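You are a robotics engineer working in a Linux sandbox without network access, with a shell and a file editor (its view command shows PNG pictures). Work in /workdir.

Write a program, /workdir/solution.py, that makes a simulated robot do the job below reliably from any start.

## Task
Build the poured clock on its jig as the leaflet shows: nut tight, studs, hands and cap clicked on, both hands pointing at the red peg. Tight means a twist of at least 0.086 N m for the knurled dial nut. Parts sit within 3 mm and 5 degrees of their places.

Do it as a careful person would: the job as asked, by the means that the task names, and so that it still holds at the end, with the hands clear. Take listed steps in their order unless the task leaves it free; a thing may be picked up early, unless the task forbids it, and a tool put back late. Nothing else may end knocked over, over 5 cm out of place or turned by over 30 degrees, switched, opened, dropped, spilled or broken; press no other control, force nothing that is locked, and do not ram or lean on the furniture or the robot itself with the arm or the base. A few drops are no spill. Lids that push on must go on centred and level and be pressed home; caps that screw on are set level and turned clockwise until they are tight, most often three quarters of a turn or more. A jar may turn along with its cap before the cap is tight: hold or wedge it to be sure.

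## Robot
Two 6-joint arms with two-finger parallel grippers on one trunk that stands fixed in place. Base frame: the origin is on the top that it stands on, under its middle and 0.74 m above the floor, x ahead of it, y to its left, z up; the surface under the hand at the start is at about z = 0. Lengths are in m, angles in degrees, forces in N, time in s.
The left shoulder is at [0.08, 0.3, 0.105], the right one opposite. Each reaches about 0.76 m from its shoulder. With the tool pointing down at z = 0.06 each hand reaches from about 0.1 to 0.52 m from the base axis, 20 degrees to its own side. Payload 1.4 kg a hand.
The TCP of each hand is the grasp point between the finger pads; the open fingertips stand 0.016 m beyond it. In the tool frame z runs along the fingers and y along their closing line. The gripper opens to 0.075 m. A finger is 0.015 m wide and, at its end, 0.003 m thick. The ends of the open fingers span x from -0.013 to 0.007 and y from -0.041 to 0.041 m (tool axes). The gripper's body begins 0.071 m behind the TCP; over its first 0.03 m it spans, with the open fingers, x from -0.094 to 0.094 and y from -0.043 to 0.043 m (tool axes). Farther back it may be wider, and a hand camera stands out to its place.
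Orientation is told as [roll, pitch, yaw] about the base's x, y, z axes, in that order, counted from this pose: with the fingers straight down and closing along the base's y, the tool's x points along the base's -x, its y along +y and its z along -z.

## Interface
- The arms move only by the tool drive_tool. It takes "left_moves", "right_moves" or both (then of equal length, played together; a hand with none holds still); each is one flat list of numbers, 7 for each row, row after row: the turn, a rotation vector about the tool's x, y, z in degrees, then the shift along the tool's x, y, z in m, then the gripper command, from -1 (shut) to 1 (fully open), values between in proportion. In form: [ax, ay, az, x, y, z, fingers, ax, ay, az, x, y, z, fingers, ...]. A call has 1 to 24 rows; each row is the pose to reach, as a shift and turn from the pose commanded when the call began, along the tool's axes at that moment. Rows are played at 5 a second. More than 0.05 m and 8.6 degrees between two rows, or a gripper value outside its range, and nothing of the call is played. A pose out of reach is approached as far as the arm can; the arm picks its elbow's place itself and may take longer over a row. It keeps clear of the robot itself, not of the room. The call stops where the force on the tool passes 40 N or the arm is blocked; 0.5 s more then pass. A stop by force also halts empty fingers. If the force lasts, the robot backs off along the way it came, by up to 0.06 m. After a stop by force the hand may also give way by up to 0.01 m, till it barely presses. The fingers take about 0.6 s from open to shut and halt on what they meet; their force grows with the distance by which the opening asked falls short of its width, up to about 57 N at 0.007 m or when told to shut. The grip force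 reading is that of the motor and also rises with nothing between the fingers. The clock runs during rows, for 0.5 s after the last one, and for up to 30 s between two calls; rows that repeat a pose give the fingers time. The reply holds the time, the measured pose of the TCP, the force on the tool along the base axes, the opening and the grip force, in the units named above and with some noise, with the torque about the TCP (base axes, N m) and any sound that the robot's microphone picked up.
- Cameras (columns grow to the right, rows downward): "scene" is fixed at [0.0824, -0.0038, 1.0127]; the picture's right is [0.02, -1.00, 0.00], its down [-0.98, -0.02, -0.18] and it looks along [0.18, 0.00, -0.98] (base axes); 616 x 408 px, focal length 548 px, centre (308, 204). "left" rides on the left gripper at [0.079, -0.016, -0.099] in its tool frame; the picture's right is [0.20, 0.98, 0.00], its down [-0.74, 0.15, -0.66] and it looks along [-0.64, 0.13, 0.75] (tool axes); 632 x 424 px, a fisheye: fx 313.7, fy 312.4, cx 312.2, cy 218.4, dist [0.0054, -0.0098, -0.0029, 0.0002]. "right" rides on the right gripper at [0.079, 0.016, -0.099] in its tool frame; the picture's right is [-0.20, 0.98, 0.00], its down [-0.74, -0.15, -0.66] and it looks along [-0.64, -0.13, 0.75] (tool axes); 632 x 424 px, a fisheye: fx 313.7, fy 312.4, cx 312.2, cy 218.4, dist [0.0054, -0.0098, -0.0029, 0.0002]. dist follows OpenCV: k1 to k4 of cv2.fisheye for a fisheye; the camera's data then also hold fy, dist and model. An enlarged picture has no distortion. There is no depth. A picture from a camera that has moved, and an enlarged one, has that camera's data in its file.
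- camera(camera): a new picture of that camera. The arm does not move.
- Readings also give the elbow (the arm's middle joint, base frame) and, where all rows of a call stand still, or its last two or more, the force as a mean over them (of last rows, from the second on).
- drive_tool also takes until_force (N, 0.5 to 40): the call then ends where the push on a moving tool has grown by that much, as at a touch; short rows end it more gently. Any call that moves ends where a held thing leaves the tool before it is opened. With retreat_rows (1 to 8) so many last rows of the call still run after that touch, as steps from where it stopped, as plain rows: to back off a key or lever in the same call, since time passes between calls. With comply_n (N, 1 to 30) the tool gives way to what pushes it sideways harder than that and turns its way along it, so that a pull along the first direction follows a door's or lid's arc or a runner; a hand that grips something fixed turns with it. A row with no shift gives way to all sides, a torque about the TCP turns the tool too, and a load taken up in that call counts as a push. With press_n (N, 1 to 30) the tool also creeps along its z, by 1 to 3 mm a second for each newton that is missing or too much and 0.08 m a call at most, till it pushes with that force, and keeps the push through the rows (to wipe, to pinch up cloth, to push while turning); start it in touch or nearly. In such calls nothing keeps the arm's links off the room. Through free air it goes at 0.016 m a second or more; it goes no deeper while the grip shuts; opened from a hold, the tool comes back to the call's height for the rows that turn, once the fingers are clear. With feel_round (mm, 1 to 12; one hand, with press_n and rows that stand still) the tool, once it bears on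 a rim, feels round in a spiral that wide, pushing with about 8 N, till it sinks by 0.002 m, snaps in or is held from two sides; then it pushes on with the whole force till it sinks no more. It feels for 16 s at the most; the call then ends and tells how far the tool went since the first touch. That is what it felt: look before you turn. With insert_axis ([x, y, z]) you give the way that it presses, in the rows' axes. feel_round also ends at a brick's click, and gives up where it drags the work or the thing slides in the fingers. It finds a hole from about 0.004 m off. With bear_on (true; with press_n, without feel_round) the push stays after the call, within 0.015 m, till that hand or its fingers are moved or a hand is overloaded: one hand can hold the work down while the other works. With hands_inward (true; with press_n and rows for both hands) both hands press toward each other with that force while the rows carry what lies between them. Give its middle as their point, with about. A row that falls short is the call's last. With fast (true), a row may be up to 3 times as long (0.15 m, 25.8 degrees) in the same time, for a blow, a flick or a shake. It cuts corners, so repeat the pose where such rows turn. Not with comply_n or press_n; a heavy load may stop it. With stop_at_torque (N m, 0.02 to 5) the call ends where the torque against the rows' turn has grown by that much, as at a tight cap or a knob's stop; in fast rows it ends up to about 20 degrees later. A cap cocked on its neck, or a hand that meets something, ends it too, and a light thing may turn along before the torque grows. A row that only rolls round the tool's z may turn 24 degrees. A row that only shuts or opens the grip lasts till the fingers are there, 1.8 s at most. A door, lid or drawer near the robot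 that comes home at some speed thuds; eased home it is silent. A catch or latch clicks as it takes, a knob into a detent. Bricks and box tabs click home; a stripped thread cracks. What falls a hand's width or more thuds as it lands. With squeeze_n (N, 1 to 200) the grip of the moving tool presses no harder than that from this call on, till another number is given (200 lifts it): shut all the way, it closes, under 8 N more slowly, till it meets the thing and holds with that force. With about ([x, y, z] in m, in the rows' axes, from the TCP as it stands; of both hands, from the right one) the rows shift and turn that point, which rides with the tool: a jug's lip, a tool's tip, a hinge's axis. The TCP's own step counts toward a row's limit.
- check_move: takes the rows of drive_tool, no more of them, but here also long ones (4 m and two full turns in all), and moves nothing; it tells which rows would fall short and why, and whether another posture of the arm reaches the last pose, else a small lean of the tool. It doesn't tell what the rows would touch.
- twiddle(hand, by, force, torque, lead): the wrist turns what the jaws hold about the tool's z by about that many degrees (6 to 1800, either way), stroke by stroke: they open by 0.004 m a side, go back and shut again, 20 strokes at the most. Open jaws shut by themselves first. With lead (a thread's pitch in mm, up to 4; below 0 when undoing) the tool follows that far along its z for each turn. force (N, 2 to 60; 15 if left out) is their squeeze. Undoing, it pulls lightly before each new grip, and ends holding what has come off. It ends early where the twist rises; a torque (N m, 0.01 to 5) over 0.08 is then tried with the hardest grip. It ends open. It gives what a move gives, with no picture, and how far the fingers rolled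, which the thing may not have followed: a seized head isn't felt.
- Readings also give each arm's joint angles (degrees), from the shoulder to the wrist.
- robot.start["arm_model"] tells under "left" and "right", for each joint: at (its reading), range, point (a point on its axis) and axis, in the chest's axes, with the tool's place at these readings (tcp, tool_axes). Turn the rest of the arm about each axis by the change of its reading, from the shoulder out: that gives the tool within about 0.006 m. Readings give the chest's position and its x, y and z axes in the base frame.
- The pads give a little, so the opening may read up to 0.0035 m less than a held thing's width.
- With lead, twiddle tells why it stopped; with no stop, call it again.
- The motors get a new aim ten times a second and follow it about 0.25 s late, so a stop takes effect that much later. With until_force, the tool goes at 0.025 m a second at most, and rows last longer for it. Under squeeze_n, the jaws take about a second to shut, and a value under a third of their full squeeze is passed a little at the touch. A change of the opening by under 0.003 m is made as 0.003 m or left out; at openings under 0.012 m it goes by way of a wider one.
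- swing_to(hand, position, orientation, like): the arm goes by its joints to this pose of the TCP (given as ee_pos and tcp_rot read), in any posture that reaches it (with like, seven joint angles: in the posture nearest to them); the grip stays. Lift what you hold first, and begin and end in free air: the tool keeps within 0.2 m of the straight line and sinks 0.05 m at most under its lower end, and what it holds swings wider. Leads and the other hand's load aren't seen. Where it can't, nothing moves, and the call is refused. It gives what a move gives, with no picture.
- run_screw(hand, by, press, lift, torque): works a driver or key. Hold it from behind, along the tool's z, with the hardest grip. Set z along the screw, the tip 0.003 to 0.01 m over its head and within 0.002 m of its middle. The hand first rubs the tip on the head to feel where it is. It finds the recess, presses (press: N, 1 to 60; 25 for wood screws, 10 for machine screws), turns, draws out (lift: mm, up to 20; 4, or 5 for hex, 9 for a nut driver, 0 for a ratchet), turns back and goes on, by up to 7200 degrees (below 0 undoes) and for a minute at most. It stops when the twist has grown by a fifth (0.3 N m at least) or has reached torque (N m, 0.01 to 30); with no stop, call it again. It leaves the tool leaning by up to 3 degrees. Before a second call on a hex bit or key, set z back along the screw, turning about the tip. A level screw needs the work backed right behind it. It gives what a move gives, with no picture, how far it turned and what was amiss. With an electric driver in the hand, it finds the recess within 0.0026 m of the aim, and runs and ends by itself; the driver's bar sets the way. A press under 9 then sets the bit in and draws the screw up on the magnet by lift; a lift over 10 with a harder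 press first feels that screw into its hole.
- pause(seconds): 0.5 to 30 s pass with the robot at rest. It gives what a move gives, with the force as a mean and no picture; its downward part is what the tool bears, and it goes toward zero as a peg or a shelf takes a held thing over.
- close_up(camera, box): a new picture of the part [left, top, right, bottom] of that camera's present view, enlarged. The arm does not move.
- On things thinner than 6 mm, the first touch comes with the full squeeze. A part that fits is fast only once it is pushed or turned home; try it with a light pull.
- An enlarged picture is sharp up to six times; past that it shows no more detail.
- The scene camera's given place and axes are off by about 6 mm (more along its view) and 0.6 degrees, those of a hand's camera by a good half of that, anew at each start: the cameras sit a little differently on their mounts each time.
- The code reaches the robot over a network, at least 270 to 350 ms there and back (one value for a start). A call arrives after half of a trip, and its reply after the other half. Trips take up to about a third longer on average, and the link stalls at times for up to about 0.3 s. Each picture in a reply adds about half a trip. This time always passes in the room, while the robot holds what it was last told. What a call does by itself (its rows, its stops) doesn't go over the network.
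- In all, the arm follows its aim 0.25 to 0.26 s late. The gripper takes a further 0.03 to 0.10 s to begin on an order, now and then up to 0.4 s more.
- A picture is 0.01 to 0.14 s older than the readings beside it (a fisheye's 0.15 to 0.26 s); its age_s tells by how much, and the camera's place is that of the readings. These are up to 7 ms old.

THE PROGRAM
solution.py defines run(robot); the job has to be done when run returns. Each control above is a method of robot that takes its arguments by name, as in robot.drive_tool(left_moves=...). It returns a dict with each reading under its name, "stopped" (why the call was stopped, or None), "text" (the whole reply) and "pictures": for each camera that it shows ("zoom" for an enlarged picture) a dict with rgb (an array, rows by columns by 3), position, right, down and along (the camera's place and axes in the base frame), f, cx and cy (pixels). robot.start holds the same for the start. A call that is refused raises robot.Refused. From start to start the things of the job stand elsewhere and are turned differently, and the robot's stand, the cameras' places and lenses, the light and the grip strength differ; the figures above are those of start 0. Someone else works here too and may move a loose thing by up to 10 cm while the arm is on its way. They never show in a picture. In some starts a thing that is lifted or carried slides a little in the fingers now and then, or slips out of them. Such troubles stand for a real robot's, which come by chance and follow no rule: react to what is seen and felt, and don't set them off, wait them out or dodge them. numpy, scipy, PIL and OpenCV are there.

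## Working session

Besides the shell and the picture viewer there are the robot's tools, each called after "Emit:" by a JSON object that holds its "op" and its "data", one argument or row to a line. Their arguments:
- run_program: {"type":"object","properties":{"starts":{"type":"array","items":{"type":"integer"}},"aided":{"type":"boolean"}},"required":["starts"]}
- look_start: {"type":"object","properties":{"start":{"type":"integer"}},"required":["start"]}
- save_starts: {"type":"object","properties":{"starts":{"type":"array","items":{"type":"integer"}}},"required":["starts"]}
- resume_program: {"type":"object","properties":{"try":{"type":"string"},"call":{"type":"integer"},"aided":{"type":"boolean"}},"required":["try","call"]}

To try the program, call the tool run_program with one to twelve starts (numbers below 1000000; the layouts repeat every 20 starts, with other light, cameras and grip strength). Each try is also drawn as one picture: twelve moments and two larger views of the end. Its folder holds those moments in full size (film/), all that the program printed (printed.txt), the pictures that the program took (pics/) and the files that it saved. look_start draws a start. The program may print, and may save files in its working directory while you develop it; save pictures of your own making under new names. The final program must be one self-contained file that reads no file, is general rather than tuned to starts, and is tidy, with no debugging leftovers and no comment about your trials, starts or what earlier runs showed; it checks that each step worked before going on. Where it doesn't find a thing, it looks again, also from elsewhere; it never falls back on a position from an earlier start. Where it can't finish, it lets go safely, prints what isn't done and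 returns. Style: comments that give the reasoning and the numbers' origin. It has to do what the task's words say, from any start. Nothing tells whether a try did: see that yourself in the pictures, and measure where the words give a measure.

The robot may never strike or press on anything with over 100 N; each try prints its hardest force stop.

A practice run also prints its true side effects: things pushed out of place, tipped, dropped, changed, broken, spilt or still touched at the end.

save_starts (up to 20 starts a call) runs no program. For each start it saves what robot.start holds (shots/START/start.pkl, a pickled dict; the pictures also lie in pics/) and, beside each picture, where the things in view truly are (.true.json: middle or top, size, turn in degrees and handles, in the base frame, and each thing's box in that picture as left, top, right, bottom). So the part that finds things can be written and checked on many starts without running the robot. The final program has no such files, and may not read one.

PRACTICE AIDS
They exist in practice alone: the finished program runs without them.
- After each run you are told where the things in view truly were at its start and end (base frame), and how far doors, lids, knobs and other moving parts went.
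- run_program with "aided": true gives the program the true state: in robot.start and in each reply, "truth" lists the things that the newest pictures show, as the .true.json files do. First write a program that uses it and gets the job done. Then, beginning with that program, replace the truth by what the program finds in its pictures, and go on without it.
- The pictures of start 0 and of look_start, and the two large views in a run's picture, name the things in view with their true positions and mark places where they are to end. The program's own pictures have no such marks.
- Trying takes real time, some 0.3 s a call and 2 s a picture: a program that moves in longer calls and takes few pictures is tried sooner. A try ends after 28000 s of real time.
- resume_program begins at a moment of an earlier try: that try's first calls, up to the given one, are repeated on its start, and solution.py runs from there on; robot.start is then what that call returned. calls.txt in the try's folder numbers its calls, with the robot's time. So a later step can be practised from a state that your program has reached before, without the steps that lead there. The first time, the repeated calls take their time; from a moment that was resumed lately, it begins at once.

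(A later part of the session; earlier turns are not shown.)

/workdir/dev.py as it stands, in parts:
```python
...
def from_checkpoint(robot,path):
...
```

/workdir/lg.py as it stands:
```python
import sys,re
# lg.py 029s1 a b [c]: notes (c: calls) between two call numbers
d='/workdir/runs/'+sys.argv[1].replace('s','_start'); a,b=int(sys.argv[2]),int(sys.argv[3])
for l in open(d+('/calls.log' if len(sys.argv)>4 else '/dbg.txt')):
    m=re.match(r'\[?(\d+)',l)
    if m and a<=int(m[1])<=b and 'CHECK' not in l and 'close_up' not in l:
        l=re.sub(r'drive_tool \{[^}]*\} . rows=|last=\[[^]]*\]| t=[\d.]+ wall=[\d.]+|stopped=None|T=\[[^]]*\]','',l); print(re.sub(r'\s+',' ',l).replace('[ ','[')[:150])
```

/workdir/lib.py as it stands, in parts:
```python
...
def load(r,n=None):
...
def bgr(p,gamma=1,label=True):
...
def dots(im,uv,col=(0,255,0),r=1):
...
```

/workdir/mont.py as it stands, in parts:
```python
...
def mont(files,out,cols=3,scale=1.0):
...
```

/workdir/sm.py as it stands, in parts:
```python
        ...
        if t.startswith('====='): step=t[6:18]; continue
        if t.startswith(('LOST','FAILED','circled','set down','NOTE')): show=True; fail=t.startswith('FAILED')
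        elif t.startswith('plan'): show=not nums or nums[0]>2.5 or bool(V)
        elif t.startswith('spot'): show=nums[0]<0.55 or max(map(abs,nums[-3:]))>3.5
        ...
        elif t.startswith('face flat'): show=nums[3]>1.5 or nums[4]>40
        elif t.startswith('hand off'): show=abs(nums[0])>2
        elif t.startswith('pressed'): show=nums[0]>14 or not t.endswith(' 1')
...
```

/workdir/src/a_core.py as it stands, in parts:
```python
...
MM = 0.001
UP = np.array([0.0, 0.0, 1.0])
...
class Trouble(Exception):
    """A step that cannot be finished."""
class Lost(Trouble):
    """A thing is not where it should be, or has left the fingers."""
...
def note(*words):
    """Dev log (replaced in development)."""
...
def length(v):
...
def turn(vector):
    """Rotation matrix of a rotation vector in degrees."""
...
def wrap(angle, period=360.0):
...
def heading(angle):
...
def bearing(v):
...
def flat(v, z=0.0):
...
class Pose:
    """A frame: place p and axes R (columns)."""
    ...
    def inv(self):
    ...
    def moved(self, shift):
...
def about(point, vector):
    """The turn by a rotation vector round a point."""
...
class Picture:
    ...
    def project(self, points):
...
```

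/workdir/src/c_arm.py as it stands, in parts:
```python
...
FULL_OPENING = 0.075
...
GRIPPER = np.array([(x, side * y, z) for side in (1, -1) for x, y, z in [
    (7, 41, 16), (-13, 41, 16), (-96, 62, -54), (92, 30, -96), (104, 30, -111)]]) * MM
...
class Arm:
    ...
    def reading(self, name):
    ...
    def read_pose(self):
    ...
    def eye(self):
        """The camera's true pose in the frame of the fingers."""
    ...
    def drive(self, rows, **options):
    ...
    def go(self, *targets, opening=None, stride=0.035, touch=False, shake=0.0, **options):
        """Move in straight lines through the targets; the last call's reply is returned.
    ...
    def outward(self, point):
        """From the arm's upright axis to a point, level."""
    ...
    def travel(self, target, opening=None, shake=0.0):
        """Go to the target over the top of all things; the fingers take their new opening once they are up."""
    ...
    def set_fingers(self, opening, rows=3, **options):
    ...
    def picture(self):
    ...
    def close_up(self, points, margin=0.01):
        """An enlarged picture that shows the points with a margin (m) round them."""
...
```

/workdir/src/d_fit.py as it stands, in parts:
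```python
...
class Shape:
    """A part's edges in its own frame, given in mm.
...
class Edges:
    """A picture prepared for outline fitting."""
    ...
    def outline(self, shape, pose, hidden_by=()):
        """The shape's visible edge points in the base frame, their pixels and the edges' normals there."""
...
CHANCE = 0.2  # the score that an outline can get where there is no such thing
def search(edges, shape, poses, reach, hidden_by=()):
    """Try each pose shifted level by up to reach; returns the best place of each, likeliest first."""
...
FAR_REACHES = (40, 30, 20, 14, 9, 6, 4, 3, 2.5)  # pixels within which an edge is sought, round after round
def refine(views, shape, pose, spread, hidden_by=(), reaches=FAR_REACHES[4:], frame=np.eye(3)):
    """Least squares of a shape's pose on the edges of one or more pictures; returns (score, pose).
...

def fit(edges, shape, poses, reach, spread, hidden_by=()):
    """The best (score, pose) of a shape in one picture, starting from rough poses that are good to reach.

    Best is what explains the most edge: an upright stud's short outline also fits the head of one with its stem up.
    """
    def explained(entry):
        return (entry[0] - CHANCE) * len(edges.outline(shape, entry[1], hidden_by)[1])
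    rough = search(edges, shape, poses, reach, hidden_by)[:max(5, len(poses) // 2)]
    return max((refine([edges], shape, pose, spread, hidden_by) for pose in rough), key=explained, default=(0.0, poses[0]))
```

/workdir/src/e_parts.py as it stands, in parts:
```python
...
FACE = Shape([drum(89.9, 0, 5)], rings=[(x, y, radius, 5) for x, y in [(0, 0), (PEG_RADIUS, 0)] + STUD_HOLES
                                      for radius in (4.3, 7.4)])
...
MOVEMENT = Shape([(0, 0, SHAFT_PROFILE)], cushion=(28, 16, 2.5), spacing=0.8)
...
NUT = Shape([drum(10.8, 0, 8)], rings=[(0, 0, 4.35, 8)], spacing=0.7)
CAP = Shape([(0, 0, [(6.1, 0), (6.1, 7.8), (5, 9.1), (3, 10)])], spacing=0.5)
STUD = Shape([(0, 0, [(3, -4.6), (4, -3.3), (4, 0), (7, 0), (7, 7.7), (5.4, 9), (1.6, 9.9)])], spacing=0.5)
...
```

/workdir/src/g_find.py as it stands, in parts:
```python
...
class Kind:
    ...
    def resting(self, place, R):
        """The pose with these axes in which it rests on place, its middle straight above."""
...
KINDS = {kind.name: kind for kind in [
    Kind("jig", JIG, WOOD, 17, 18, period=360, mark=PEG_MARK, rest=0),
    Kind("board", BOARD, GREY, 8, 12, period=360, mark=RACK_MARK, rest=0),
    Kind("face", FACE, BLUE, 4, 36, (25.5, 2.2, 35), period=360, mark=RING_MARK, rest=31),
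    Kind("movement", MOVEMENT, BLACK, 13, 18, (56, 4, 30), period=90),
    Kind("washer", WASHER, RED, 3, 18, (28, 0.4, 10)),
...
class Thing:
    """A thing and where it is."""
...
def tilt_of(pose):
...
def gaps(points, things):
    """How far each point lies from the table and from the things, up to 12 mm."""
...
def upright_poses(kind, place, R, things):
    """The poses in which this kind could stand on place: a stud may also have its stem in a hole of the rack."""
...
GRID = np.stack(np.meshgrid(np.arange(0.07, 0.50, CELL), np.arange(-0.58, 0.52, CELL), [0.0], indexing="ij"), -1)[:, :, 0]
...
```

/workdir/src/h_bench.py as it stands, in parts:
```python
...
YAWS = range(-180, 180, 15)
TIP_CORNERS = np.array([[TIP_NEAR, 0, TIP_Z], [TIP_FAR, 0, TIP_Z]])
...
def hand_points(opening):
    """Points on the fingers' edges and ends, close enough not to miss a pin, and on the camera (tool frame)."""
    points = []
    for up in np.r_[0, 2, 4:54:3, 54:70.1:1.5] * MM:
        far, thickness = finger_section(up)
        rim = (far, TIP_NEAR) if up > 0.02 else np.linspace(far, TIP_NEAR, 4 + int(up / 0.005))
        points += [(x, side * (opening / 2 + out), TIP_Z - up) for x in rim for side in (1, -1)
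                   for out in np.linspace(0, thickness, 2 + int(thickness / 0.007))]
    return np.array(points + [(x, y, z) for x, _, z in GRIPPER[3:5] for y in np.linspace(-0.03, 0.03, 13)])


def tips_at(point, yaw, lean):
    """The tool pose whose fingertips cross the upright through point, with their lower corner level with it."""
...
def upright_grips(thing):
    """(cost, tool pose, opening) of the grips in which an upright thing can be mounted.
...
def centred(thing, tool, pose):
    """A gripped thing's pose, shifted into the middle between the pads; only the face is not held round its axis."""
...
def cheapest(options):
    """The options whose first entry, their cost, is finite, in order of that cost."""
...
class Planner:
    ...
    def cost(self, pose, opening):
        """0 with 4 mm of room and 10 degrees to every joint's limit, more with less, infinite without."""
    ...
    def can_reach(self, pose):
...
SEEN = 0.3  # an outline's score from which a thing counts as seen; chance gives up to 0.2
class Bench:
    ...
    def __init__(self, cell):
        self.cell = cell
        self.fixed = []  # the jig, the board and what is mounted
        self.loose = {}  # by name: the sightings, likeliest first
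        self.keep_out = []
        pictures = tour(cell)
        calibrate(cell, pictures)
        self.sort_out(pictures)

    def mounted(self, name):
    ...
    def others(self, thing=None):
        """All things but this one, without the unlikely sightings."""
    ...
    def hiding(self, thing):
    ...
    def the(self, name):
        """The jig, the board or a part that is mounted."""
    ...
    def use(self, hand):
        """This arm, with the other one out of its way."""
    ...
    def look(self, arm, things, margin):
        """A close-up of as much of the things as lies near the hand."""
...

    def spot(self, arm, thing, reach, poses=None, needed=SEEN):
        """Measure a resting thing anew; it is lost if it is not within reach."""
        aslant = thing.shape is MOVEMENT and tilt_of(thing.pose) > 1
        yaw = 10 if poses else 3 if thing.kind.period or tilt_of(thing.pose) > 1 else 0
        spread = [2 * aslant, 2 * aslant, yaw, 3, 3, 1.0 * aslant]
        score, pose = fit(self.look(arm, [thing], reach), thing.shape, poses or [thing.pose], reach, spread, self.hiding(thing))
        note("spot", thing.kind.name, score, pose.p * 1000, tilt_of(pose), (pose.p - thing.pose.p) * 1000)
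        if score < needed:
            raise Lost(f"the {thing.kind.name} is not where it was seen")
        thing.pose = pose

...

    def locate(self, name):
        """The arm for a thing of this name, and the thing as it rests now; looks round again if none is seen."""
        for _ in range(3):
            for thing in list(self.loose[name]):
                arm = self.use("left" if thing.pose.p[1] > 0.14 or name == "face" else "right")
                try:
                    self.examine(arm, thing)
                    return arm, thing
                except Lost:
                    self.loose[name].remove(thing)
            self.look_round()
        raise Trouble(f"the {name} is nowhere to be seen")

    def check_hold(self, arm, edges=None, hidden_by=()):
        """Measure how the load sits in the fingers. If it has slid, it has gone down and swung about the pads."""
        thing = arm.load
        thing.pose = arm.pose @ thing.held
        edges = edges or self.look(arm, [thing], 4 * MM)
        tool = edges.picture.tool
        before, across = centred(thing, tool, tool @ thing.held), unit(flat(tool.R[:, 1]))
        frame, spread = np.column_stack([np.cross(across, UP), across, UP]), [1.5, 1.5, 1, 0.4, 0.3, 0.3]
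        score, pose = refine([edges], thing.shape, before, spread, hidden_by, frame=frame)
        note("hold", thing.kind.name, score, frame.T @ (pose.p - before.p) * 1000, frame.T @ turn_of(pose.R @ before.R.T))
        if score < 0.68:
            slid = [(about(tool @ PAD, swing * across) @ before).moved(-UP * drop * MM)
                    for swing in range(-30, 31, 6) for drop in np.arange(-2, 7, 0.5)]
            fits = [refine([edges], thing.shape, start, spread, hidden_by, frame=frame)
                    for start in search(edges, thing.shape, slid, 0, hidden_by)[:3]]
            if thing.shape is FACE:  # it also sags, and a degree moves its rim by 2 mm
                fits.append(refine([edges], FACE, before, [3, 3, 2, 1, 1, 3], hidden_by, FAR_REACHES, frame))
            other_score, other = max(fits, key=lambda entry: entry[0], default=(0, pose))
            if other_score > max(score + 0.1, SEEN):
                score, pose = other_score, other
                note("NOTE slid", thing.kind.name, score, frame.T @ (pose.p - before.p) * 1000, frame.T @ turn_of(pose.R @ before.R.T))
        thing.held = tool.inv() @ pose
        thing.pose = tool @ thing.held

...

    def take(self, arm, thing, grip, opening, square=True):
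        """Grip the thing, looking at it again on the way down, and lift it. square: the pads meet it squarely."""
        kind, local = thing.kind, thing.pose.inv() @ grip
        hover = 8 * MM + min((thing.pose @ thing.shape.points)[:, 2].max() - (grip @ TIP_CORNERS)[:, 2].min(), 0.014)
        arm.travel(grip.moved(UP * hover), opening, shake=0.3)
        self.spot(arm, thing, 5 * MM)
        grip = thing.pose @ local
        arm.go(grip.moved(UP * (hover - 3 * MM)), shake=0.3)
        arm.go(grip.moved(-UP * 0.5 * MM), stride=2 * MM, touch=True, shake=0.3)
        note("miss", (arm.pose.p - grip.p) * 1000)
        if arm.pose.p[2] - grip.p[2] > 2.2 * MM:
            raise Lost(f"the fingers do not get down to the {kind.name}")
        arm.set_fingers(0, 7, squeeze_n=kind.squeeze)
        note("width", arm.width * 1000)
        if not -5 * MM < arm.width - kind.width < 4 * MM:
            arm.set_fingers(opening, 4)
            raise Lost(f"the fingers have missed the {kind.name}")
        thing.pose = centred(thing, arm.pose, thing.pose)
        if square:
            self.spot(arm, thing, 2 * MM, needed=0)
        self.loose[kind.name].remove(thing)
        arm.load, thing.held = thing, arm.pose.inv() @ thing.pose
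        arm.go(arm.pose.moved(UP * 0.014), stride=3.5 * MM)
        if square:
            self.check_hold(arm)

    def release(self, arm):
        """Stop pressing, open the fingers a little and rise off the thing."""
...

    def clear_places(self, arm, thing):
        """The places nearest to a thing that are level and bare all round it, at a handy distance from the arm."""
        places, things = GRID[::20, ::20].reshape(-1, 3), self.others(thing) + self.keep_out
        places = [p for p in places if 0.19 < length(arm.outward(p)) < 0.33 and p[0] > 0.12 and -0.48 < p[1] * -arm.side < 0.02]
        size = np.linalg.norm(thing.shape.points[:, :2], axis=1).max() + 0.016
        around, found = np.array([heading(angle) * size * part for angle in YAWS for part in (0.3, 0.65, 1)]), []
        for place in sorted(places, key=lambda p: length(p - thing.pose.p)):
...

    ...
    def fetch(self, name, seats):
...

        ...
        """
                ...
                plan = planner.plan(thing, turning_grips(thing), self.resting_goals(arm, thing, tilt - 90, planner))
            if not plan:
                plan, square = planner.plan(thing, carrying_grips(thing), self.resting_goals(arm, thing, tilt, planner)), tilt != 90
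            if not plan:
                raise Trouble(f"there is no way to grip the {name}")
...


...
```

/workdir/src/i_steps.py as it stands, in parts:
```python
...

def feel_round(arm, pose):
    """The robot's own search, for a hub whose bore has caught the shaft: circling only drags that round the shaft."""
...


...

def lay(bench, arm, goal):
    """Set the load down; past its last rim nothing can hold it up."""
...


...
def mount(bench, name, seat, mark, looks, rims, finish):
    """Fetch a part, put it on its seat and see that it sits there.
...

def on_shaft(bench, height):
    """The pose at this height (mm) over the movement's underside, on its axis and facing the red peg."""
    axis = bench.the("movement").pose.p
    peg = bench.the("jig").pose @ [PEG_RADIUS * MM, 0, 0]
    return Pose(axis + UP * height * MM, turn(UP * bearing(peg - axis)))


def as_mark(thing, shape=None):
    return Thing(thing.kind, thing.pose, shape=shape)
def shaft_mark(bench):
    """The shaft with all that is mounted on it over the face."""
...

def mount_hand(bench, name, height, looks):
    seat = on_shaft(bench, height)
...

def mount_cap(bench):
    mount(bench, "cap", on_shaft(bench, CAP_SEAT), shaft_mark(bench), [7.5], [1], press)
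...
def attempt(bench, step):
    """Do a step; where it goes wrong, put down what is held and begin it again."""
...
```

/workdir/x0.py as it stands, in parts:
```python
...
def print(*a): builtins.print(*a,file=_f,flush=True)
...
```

```bash
cd /workdir && cat > t27.py <<'E'
from lib import *
K=KINDS['cap']; I=[np.eye(3)]; U=[turn([0,180,0])]; L=[turn(UP*y)@turn([0,90,0]) for y in YAWS]
S=[('033_start1',604,(267,-442,0),0),('033_start16',638,(266,-277,9),0),('033_start16',659,(266,-277,9),0),('033_start9',558,(321,-417,0),0),('033_start9',568,(321,-417,0),0),
('033_start1',660,(281,-401,9),180),('033_start1',680,(281,-401,9),180),('033_start1',632,(191,-457,0),90),('033_start1',644,(191,-457,0),90),('033_start1',696,(282,-398,9),90),('029_start3',510,(319,-421,0),90),('029_start3',528,(319,-421,0),90)]
S=[(Edges(load(r,n)),n,np.array(p)*MM,t) for r,n,p,t in S]
ims=[]
for prof,rings in [([(6.1,0),(6.1,7.8),(5,9.1),(3,10)],[]),([(6.05,0),(6.05,7.9),(4.6,9.1),(1.5,10)],[(0,0,1.1,0)])]:
    K.shape=sh=Shape([(0,0,prof)],rings=rings,spacing=.5); out=''
    for e,n,p,t in S:
        res={}
        for c,Rs in ((0,I),(180,U),(90,L)):
            s,P=fit(e,sh,[K.resting(p,R) for R in Rs],.01,[2,2,10,3,3,0.5]); res[c]=(round(s,2),len(e.outline(sh,P)[1]),P)
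        out+=f'{n}/{t}: '+' '.join(f'{res[c][0]}x{res[c][1]}' for c in (0,90,180))+' | '
        if rings:
            P=res[t][2]; c=e.picture.project(P@K.middle).astype(int); im=bgr(e.picture,.45)[c[1]-130:c[1]+130,c[0]-130:c[0]+130].copy(); ims.append(dots(im,e.outline(sh,P)[1][::3]-c+130,(0,0,255)))
    print(out)
mont(ims,'v/a.png',6,.8)
E
python3 t27.py
```

```text
604/0: 0.92x112 0.81x113 0.81x144 | 638/0: 0.98x118 0.88x113 0.9x145 | 659/0: 0.96x110 0.51x142 0.41x147 | 558/0: 0.93x117 0.81x112 0.83x145 | 568/0: 0.95x114 0.62x150 0.89x150 | 660/180: 0.86x112 0.75x113 0.95x144 | 680/180: 0.63x109 0.55x107 0.87x149 | 632/90: 0.55x112 0.83x147 0.5x144 | 644/90: 0.68x110 0.86x105 0.63x138 | 696/90: 0.66x110 0.92x110 0.56x144 | 510/90: 0.39x112 0.87x114 0.31x144 | 528/90: 0.4x115 0.89x143 0.31x145 | 
604/0: 0.92x147 0.65x156 0.83x161 | 638/0: 0.94x147 0.67x155 0.87x161 | 659/0: 0.8x154 0.5x145 0.42x189 | 558/0: 0.92x148 0.65x156 0.83x161 | 568/0: 0.91x147 0.67x147 0.84x161 | 660/180: 0.73x147 0.49x174 0.92x161 | 680/180: 0.61x152 0.48x156 0.76x190 | 632/90: 0.49x148 0.8x177 0.43x161 | 644/90: 0.61x139 0.72x143 0.58x152 | 696/90: 0.57x148 0.81x156 0.53x161 | 510/90: 0.27x148 0.74x152 0.27x160 | 528/90: 0.33x152 0.89x146 0.32x185 | 
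```

View /workdir/v/a.png

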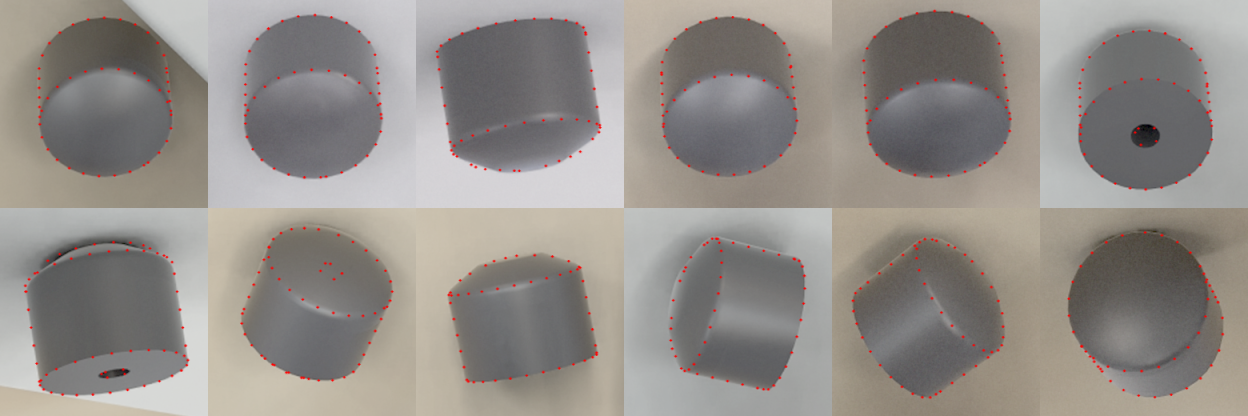

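```bash
cd /workdir && python3 lg.py 033s4 706 800 | grep -v seen | cut -c1-100 | head -16; awk '$1>=736 && $1<=746' runs/033_start4/calls.log | grep check_move | grep -oE "\['.*" | cut -c1-220; python3 lg.py 033s16 451 466 c | tail -5;  python3 lg.py 033s7 474 512 | grep -E 'plan|spot' | cut -c1-100
```

```text
[706] spot stud 0.78 [119.7 -48.3 7. ] 90.00 [0.9 -0.1 2.4] 
[714] plan stud inf 
[718] plan stud 1.08 (122,-48,19 y0 l-24) 26.00 (131,-65,19 y75 l-24) 
[722] spot stud 0.73 [122. -49.3 7. ] 90.00 [2.3 -1. 0. ] 
[724] miss [0.1 -0.6 0.8] 
[725] width 12.40 
[729] set down [0. -0.3 -0.2] [-0.4 -3.6 0.1] 
[736] spot stud 0.76 [130.9 -69.9 7. ] 90.00 [0.3 -2.2 -0.2] 
[740] plan stud inf 
[744] plan stud 0.16 (131,-68,19 y75 l-24) 26.00 (131,-65,19 y75 l-24) 
[747] spot stud 0.67 [130.2 -69.8 7. ] 90.00 [-0.7 0.2 0. ] 
[749] miss [-0.2 -0.7 -0.2] 
[750] width 12.70 
[753] set down [0. 0.3 0. ] [-0.8 -1.7 2.1] 
[760] spot stud 0.78 [130.9 -67.1 7. ] 90.00 [-0.1 0.1 -0.5] 
[764] plan stud inf 
['every row is in reach']
['every row is in reach']
['every row is in reach']
['every row is in reach']
462 24 -> p=[249.4 -153. 39. ] z=[0.2 -30.6 -48.4] F=[-0.6 -1.9 6.3] w=12.6 gf=43.4 
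463 14 -> p=[248.9 -155.8 37.4] z=[-0. -31.3 -48. ] F=[-1.2 -2.6 2. ] w=12.6 gf=42.9 
464 15 -> p=[248.4 -157.9 31.1] z=[-0.4 -31.8 -47.7] F=[0.7 0. 7.5] w=12.6 gf=42.8 
465 1 -> p=[248.8 -158.3 32.1] z=[-0.5 -32. -47.5] F=[-1.1 -2. 4.3] w=12.6 gf=42.6 
466 4 -> p=[248.8 -158.6 32.4] z=[-0.5 -32.2 -47.4] F=[0.4 -0.6 4.1] w=22.3 gf=0.0 
[479] spot stud 0.79 [133.5 -70.1 7. ] 90.00 [2.5 1.1 -1.8] 
[483] plan stud inf 
[486] plan stud 0.89 (131,-62,20 y105 l-16) 26.00 (130,-94,20 y90 l-16) 
[489] spot stud 0.73 [133.3 -70.3 7. ] 90.00 [-0.3 -0.2 0. ] 
[502] spot stud 0.82 [130.5 -102.6 7. ] 90.00 [0.2 0.8 -0.2] 
[512] plan stud 5.97 (130,-91,18 y90 l-32) 26.00 (238,-329,34 y-30 l48) 
```

```bash
cd /workdir && cat > ed.py <<'E'
def sub(p,old,new):
    p='/workdir/src/'+p if '/' not in p and p[1]=='_' else p
    s=open(p).read(); assert s.count(old)==1,(p,old[:60],s.count(old)); open(p,'w').write(s.replace(old,new))
def between(p,a,b,new):
    p='/workdir/src/'+p if '/' not in p and p[1]=='_' else p
    s=open(p).read(); assert s.count(a)==1,(p,a,s.count(a)); i=s.index(a); j=len(s) if b is None else s.index(b,i+1); open(p,'w').write(s[:i]+new+s[j:])
E
python3 - <<'E'
from ed import *
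sub('e_parts.py',"CAP = Shape([(0, 0, [(6.1, 0), (6.1, 7.8), (5, 9.1), (3, 10)])], spacing=0.5)","CAP = Shape([(0, 0, [(6.05, 0), (6.05, 7.9), (4.6, 9.1), (1.5, 10)])], rings=[(0, 0, 1.2, 0)], spacing=0.5)")
between('d_fit.py',"def fit(edges, shape",None,'''def explained(edges, shape, score, pose, hidden_by):
    """How much edge a fit explains. The score alone would take a stud with its stem up for an upright one."""
    return (score - CHANCE) * len(edges.outline(shape, pose, hidden_by)[1])


def fit(edges, shape, poses, reach, spread, hidden_by=()):
    """The best (score, pose) of a shape in one picture, starting from rough poses that are good to reach."""
    fits = [refine([edges], shape, pose, spread, hidden_by) for pose in search(edges, shape, poses, reach, hidden_by)[:5]]
    return max(fits, key=lambda entry: explained(edges, shape, *entry, hidden_by), default=(0.0, poses[0]))
''')
sub('h_bench.py','''    """Points on the fingers' edges and ends, close enough not to miss a pin, and on the camera (tool frame)."""''',
'''    """Points on the fingers' edges and ends, close enough not to miss a pin, on the camera and on the body's far side."""''')
sub('h_bench.py','''    return np.array(points + [(x, y, z) for x, _, z in GRIPPER[3:5] for y in np.linspace(-0.03, 0.03, 13)])''',
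'''    points += [(x, y, z) for x, _, z in GRIPPER[3:5] for y in np.linspace(-0.03, 0.03, 13)]
    points += [(-0.096, y, z) for y in np.linspace(-0.043, 0.043, 13) for z in np.arange(-0.11, -0.055, 0.004)]
    return np.array(points)''')
between('h_bench.py',"    def spot(self, arm, thing, reach","    def locate(self, name):",'''    def spot(self, arm, thing, reach, needed=SEEN, yaws=(0,)):
        """Measure a resting thing anew; it is lost if it is not within reach."""
        aslant = thing.shape is MOVEMENT and tilt_of(thing.pose) > 1
        spread = [2 * aslant, 2 * aslant, 3 * bool(thing.kind.period or tilt_of(thing.pose) > 1), 3, 3, 1.0 * aslant]
        poses = [about(thing.pose.p, UP * yaw) @ thing.pose for yaw in yaws]
        score, pose = fit(self.look(arm, [thing], reach), thing.shape, poses, reach, spread, self.hiding(thing))
        note("spot", thing.kind.name, score, pose.p * 1000, tilt_of(pose), (pose.p - thing.pose.p) * 1000)
        if score < needed:
            raise Lost(f"the {thing.kind.name} is not where it was seen")
        thing.pose = pose

    def face_toward(self, arm, thing, lean, beyond=0.0):
        """Bring the camera to a clear view of a thing; the more the hand leans, the flatter is the view.

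        beyond: how far the fingertips stand past the thing, so that they hide less of it.
        """
        planner = self.planner(arm, thing)
        over, views = flat(thing.middle, (thing.pose @ thing.shape.points)[:, 2].max() + 0.015), []
        for yaw, other_lean in itertools.product(YAWS, range(-16, 45, 12)):
            pose = tips_at(over + heading(yaw) * beyond, yaw, other_lean)
            sight = np.linspace(over - 0.018 * UP, pose @ arm.eye.p, 40)[3:]
            hidden = gaps(sight, planner.things).min() < 2 * MM
            views.append((abs(other_lean - lean) / 6 + 4 * hidden + planner.cost(pose, 0.05), pose))
        view = next((pose for _, pose in cheapest(views) if arm.can_reach(pose)), None)
        if view is None:
            raise Lost(f"the {thing.kind.name} is out of reach")
        arm.travel(view, FULL_OPENING if thing.kind.width > 0.025 else 0.05)

    def posture(self, arm, thing):
        """Find how a part rests that can tumble. A view from above places it; a flat one shows which end is up."""
        kind, place, hidden_by = thing.kind, flat(thing.middle, thing.floor), self.hiding(thing)
        choices = [[pose] for pose in upright_poses(kind, place, np.eye(3), self.fixed)]
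        choices += [[kind.resting(place, turn(UP * yaw) @ turn([0, 90, 0])) for yaw in YAWS[i:i + 4]] for i in range(0, 24, 4)]
        choices += [[kind.resting(place, turn([0, 180, 0]))]] * (180 in kind.tilts)
        spread, views = [0, 0, 10, 3, 3, 0], []
        for lean in (8, 44):
            self.face_toward(arm, thing, lean)
            views.append(self.look(arm, [thing], 10 * MM))
        verdicts = []
        for poses in choices:
            steep = fit(views[0], kind.shape, poses, 10 * MM, spread, hidden_by)
            low = fit(views[1], kind.shape, [steep[1]], 4 * MM, spread, hidden_by)
            evidence = sum(explained(edges, kind.shape, *entry, hidden_by) for edges, entry in zip(views, (steep, low)))
            verdicts.append((evidence, steep[0], low[0], steep[1]))
        _, *scores, pose = max(verdicts, key=lambda verdict: verdict[0])
        note("posture", kind.name, *scores, pose.p * 1000, tilt_of(pose), (pose.p - thing.pose.p) * 1000, np.sort([v[0] for v in verdicts])[:-3:-1])
        # Two chance fits on the face's swirls are no thing; a true one gets 0.6 or more in a view.
        if min(scores) < CHANCE or sum(scores) < 1:
            raise Lost(f"the {kind.name} is not where it was seen")
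        thing.pose = pose

    def examine(self, arm, thing):
        """Go and see in close-ups whether a sighting is true, and how the thing rests."""
        kind = thing.kind
        if kind.tilts:
            self.posture(arm, thing)
        else:
            self.face_toward(arm, thing, 8)
            self.spot(arm, thing, 10 * MM, yaws=(0, -5, 5) if kind.period else (0,))
        if any(length(flat(other.middle - thing.middle)) < 0.7 * kind.width for other in self.mounted(kind.name)):
            raise Lost(f"that {kind.name} is mounted already")
        thing.lay = thing.pose

''')
sub('h_bench.py','''            if thing.shape is FACE:  # it also sags, and a degree moves its rim by 2 mm
                fits.append(refine([edges], FACE, before, [3, 3, 2, 1, 1, 3], hidden_by, FAR_REACHES, frame))
''','''            if thing.kind.period:  # the face also sags and a hand rolls, which moves their far edges a long way
                loose = [3, 3, 2, 1, 1, 3] if thing.shape is FACE else [3, 3, 3, 1, 0.3, 1]
                fits.append(refine([edges], thing.shape, before, loose, hidden_by, FAR_REACHES, frame))
''')
sub('h_bench.py',"        if score < 0.68:\n","        if score < 0.68 + 0.07 * bool(thing.kind.period):\n")
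sub('h_bench.py',"if other_score > max(score + 0.1, SEEN):","if other_score > max(score + (0.04 if thing.kind.period else 0.1), SEEN):")
between('h_bench.py',"    def clear_places(","        size = np.linalg",'''    def clear_places(self, arm, thing):
        """The places nearest to a thing that are level and bare all round it, and where a hand can lean any way."""
        places, things = GRID[::20, ::20].reshape(-1, 3), self.others(thing) + self.keep_out
        places = [p for p in places if 0.19 < length(arm.outward(p)) < 0.33 and -0.48 < p[1] * -arm.side < 0.02
                  and p[0] > 0.12 and length(p) > 0.175 and all(length(p - spot) > 0.04 for spot in self.awkward)]
''')
sub('h_bench.py',"        self.keep_out = []\n","        self.keep_out = []\n        self.awkward = []  # places at which no useful grip was found\n")
sub('h_bench.py','''            if not plan:
                plan, square''','''            if not plan:
                self.awkward.append(flat(thing.middle))
                plan, square''')
between('i_steps.py',"def feel_round(","def lay(",'''def feel_round(arm, _):
    """The robot's own search, for a hub whose bore has caught the shaft: circling only drags that round the shaft."""
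    arm.drive(([0.0] * 6 + [arm.fingers]) * 3, press_n=3, feel_round=3, insert_axis=(-UP @ arm.read_pose.R).tolist())
    arm.aim = None


def sinks(arm, seat, height, searches):
    """Lower the load to a height over its seat, past a rim that could stop it; tells whether it got there.

    Friction leaves the hand up to 1.5 mm high; each height is chosen 3.5 mm or more under its rim.
    """
    goal = (seat @ arm.load.held.inv()).moved(UP * height)

    def is_down():
        return arm.pose.p[2] - goal.p[2] < 2.1 * MM
    arm.go(goal, stride=1.5 * MM, touch=True, shake=0.3)
    note("sink", height * 1000, (arm.pose.p - goal.p) * 1000, arm.reading("wrist_force"))
    if not is_down() and arm.pose.p[2] - goal.p[2] < 3.5 * MM:
        arm.go(goal.moved(-UP * 1.5 * MM), touch=True, shake=0.3)
        note("  circled nudge", (arm.pose.p - goal.p) * 1000, arm.reading("wrist_force"))
    for seek in searches:
        if not is_down():
            # Bearing on the rim with 2 mm of command, about 4 N, the part can slide.
            arm.go(bearing_on := Pose(flat(goal.p, arm.pose.p[2] - 2 * MM), goal.R), touch=True)
            seek(arm, bearing_on)
            arm.go(goal, stride=1.5 * MM, touch=True, shake=0.3)
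            note("  circled " + seek.__name__, height * 1000, (arm.pose.p - goal.p) * 1000, arm.reading("wrist_force"))
    return is_down()


''')
between('i_steps.py',"def on_shaft(","def as_mark(",'''def on_shaft(bench, height):
    """The pose at this height (mm) over the movement's underside, on its axis and facing the red peg."""
    pegged = (bench.mounted("face") or [bench.the("jig")])[0]
    return Pose(bench.the("movement").pose.p + UP * height * MM, turn(UP * bearing(pegged.pose.R[:, 0])))


''')
between('i_steps.py',"def mount_hand(","def mount_cap(",'''def read_dial(bench, *hands):
    """Measure the face from above; returns by how many degrees each of these hands points past the peg's hole."""
    face = bench.the("face")
    arm = bench.use("left" if face.pose.p[1] > 0.07 else "right")
    bench.face_toward(arm, Thing(face.kind, on_shaft(bench, 50), shape=CAP), -4, beyond=0.03)
    edges, on_top = Edges(arm.close_up(face.pose @ FACE.points, 0)), [t for t in bench.fixed if t.pose.p[2] > face.pose.p[2]]
    for thing in (face, *hands):
        poses = [about(thing.pose.p, UP * yaw) @ thing.pose for yaw in range(-20, 21, 2)]
        hidden_by = [other for other in on_top if other.pose.p[2] > thing.pose.p[2]]
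        score, thing.pose = fit(edges, thing.shape, poses, 4 * MM, [0, 0, 3, 2, 2, 0], hidden_by)
        note("dial", thing.kind.name, score, thing.pose.p * 1000, bearing(thing.pose.R[:, 0]))
        if score < SEEN:
            raise Trouble(f"the {thing.kind.name} is not seen on the clock")
    return [wrap(bearing(hand.pose.R[:, 0]) - bearing(face.pose.R[:, 0])) for hand in hands]


def point_hand(bench, name):
    """See that a mounted hand points at the peg; if it is over 2 degrees off, turn it by its hub."""
    hand = bench.the(name)
    for _ in range(4):
        error, = read_dial(bench, hand)
        note("hand off by", error)
        if abs(error) < 2:
            return
        arm = bench.use("right")
        seat = about(hand.pose.p, -UP * error) @ hand.pose
        plan = bench.planner(arm, hand).plan(hand, upright_grips(hand), lambda held: [(0, seat)])
        if plan:
            bench.grip(arm, hand, *plan[:2])
            arm.go(about(hand.pose.p, -UP * error) @ arm.pose, touch=True, stop_at_torque=0.15)
            note("turned", arm.reading("ft_torque"), arm.reading("wrist_force"))
            bench.release(arm)
    raise Trouble(f"the {name} does not point at the peg")


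def mount_hand(bench, name, height, looks):
    mount(bench, name, on_shaft(bench, height), shaft_mark(bench), looks, [1], press)


''')
between('h_bench.py',"    def take(self, arm","    def release(",'''    def grip(self, arm, thing, grip, opening, square=True):
        """Shut the fingers on the thing, looking at it again on the way down. square: the pads meet it squarely."""
        kind, local = thing.kind, thing.pose.inv() @ grip
        hover = 8 * MM + min((thing.pose @ thing.shape.points)[:, 2].max() - (grip @ TIP_CORNERS)[:, 2].min(), 0.014)
        arm.travel(grip.moved(UP * hover), opening, shake=0.3)
        self.spot(arm, thing, 5 * MM)
        grip = thing.pose @ local
        arm.go(grip.moved(UP * (hover - 3 * MM)), shake=0.3)
        arm.go(grip.moved(-UP * 0.5 * MM), stride=2 * MM, touch=True, shake=0.3)
        note("miss", (arm.pose.p - grip.p) * 1000)
        if arm.pose.p[2] - grip.p[2] > 2.2 * MM:
            raise Lost(f"the fingers do not get down to the {kind.name}")
        arm.set_fingers(0, 7, squeeze_n=kind.squeeze)
        note("width", arm.width * 1000)
        if not -5 * MM < arm.width - kind.width < 4 * MM:
            arm.set_fingers(opening, 4)
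            raise Lost(f"the fingers have missed the {kind.name}")
        thing.pose = centred(thing, arm.pose, thing.pose)
        if square:
            self.spot(arm, thing, 2 * MM, needed=0)
        arm.load, thing.held = thing, arm.pose.inv() @ thing.pose

    def take(self, arm, thing, grip, opening, square=True):
        self.grip(arm, thing, grip, opening, square)
        self.loose[thing.kind.name].remove(thing)
        arm.go(arm.pose.moved(UP * 0.014), stride=3.5 * MM)
        if square:
            self.check_hold(arm)

''')
sub('sm.py',"elif t.startswith('hand off')","elif t.startswith('posture'): show=min(nums[:2])<0.45 or nums[-1]>0.8*nums[-2]\n        elif t.startswith('dial'): show=nums[0]<0.5\n        elif t.startswith('hand off')")
sub('sm.py',"show=abs(nums[0])>2","show=abs(nums[0])>1.5")
sub('sm.py',"show=not nums or nums[0]>2.5 or bool(V)","show=not nums or nums[0]>12 or bool(V)")
sub('sm.py',"if t.startswith(('LOST','FAILED','circled','set down','NOTE')): show=True; fail=t.startswith('FAILED')","if t.startswith(('LOST','FAILED')) or V and t.startswith(('circled','set down','NOTE')): show=True; fail=t.startswith('FAILED')\n        elif t.startswith('circled'): show=nums[-4]>2.1\n        elif t.startswith('set down'): show=max(map(abs,nums[:3]))>2.5\n        elif t.startswith('NOTE'): show=nums[0]<0.6")
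E
grep -h 'CHECKPOINT 1[01]' runs/033_start16/dbg.txt
cat > e31.py <<'E'
def run(robot):
  try:
    bench=from_checkpoint(robot,'/workdir/runs/033_start16/ck11.pkl'); bench.awkward=[]
    note('X',read_dial(bench,bench.the('hour hand'),bench.the('minute hand')))
    point_hand(bench,'minute hand')
    note('X',read_dial(bench,bench.the('hour hand'),bench.the('minute hand')))
    attempt(bench,mount_cap)
    note('X',read_dial(bench,bench.the('hour hand'),bench.the('minute hand')))
  except Exception: note('FAILED',_tb.format_exc()[-900:])
E
./build.sh e31.py
```

```text
[591] CHECKPOINT 10 591
[635] CHECKPOINT 11 635
```

Emit:
{"op": "resume_program", "data": {
  "try": "033_start16",
  "call": 635
}}

```text
start 16: the program ran to its end; ended at 1806 s after 104 calls; force stops 0; side effects: none; picture: runs/034_start16/film.png
truly, at the start (base frame, m): clock jig middle [0.262, 0.047, 0.023], turned -90.0 degrees; clock movement middle [0.328, -0.11, 0.036], turned 161.0 degrees; rubber washer middle [0.264, -0.204, 0.018], turned -92.0 degrees; poured clock face middle [0.235, 0.306, 0.034], turned -97.0 degrees; knurled dial nut middle [0.205, -0.287, 0.013], turned -92.0 degrees; hour stud middle [0.248, -0.111, 0.016], turned 135.0 degrees; hour stud middle [0.232, -0.151, 0.016], turned 82.0 degrees; hour stud middle [0.204, -0.191, 0.02], turned -92.0 degrees; hour stud middle [0.196, -0.263, 0.016], turned 179.0 degrees; short hour hand middle [0.348, -0.208, 0.02], turned -92.0 degrees; long minute hand middle [0.332, -0.262, 0.02], turned -92.0 degrees; centre cap middle [0.267, -0.278, 0.014], turned 25.0 degrees; pair of blue shorts middle [0.533, -0.384, 0.034], its own corners (two of the hem, then the upper outer ends) [[0.579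, -0.394, 0.001], [0.57, -0.265, 0.001], [0.466, -0.266, 0.006], [0.44, -0.414, 0.002]], the middle of its top edge [0.513, -0.308, 0.001], 18% lying open; clock parts board middle [0.284, -0.205, 0.011], turned -92.0 degrees; clock face board middle [0.235, 0.306, 0.016], turned -97.0 degrees; purple t-shirt middle [0.518, 0.447, 0.035], its own corners (two of the hem, then the upper outer ends) [[0.599, 0.442, 0.002], [0.523, 0.424, 0.001], [0.502, 0.545, 0.001], [0.579, 0.374, 0.003]], the middle of its top edge [0.426, 0.5, 0.002], 17% lying open
truly, at the end (base frame, m): clock jig middle [0.262, 0.047, 0.023], turned -90.0 degrees; poured clock face middle [0.261, 0.048, 0.04], turned -90.0 degrees; knurled dial nut middle [0.262, 0.047, 0.047], turned -23.0 degrees; hour stud middle [0.262, -0.012, 0.046], turned 90.0 degrees; hour stud middle [0.261, 0.108, 0.046], turned 130.0 degrees; hour stud middle [0.321, 0.048, 0.046], turned -60.0 degrees; hour stud middle [0.201, 0.048, 0.046], turned 106.0 degrees; short hour hand middle [0.281, 0.048, 0.056], turned -90.0 degrees; long minute hand middle [0.292, 0.046, 0.064], turned -92.0 degrees; centre cap middle [0.262, 0.047, 0.073], turned 83.0 degrees; clock face board middle [0.235, 0.306, 0.016], turned -97.0 degrees; clock parts board middle [0.284, -0.205, 0.011], turned -92.0 degrees; clock leaflet middle [0.542, 0.082, 0.133], turned -82.0 degrees; purple t-shirt middle [0.518, 0.447, 0.035], its own corners (two of the hem, then the upper outer ends) [[0.599, 0.442, 0.002], [0.523, 0.424, 0.001], [0.502, 0.545, 0.001], [0.579, 0.374, 0.003]], the middle of its top edge [0.426, 0.5, 0.002], 17% lying open
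```

```bash
cd /workdir && cat runs/034_start16/dbg.txt | sed -E 's/ +/ /g' | cut -c1-120 | head -50
```

```text
[638] dial face 0.90 [263.9 48.8 38. ] -0.85
[638] dial hour hand 0.83 [264.4 47.9 52. ] -0.70
[638] dial minute hand 0.85 [264.3 47.7 59.7] -5.79
[638] X [0.14226049503915306, -4.943103480368194]
[641] dial face 0.90 [263.7 48.9 38. ] -0.82
[641] dial minute hand 0.85 [264.1 47.9 59.7] -5.79
[641] hand off by -4.98
[643] plan minute hand 0.40 (262,46,79 y39 l16) 27.00 (262,46,79 y44 l16)
[646] spot minute hand 0.76 [263.4 49.6 59.7] 0.00 [-0.6 1.7 0. ]
[648] miss [-0.2 0.2 -0. ]
[649] width 13.70
[650] spot minute hand 0.76 [263.8 49.5 59.7] 0.00 [0.1 0.2 0. ]
[651] turned [ 0. 0. -0.1] [ 0.4 -0.1 0.8]
[657] dial face 0.88 [264.1 47.6 38. ] 0.25
[657] dial minute hand 0.85 [264.6 46.3 59.4] -3.57
[657] hand off by -3.82
[659] plan minute hand 0.36 (263,45,79 y41 l16) 27.00 (263,45,79 y45 l16)
[662] spot minute hand 0.71 [263.8 47.9 59.4] 0.16 [-0.8 1.6 0. ]
[664] miss [-1. -2. -1.5]
[665] width 14.00
[666] spot minute hand 0.62 [266.6 48.8 59.4] 0.16 [2.3 1.5 0. ]
[667] turned [-0.1 0. -0.1] [3. 6.1 2.5]
[673] dial face 0.88 [263.9 47.7 38. ] 0.09
[673] dial minute hand 0.83 [264.9 45.8 59.2] 0.06
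[673] hand off by -0.03
[676] dial face 0.88 [264. 47.8 38. ] 0.16
[676] dial hour hand 0.80 [264. 46.5 52. ] 1.08
[676] dial minute hand 0.84 [265. 46. 59.2] -0.01
[676] X [0.9200093792399571, -0.16816968516931752]
[684] posture cap 0.92 0.84 [ 267.5 -276.3 9. ] 0.00 [1.1 0.9 0. ] [202.5 156.1]
[690] plan cap 0.07 (265,-276,28 y0 l16) 24.20 (260,47,87 y60 l16)
[693] spot cap 0.90 [ 267.6 -277. 9. ] 0.00 [ 0.1 -0.7 0. ]
[695] miss [ 0.2 -1. 0.1]
[696] width 11.20
[697] spot cap 0.27 [ 270.3 -277.3 9. ] 0.00 [ 2.7 -0.2 0. ]
[699] hold cap 0.64 [-0. -0.2 0. ] [0.6 0.3 0. ]
[702] hold cap 0.50 [-0.3 -0.2 -0.1] [ 0.6 0. -0. ]
[702] NOTE slid cap 0.62 [-0.7 -0.1 -0.2] [0.6 5.8 0. ]
[702] line up 0.48 [263.8 48.3 67.5] [ 1.5 -0.6 -8.9] [ 4.8 -3.5 -0.1]
[704] hold cap 0.49 [-0. -0.1 -0. ] [ 0.1 -0. 0. ]
[704] line up 0.50 [262.6 48.4 67.5] [-0.5 -0.8 -8.9] [-0.3 -0. -0.4]
[706] sink 1.00 [ 0.9 0.1 -0.1] [ 0. 0. -2.8]
[717] pressed 14.75 [-1.3 -3.2 19.3] [ 0.3 0. -3.1] 0
[719] hold cap 0.53 [ 0. -0.1 0. ] [0.3 0.1 0. ]
[719] line up 0.53 [262. 48.3 67.5] [-0.6 0.6 -7.9] [ 0.1 -0.1 0.1]
[721] sink 1.00 [ 0.6 -0.4 1.9] [-1.7 -1.5 0.9]
[732] pressed 14.75 [-0.5 -1.7 16.5] [ 0.6 0.2 -3.4] 1
[736] spot cap 0.71 [262.7 48.8 67.5] 0.00 [0.7 0.6 0. ]
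[739] dial face 0.89 [263.2 47.9 38. ] -0.19
[739] dial hour hand 0.81 [263.5 46.9 52. ] 0.24
```

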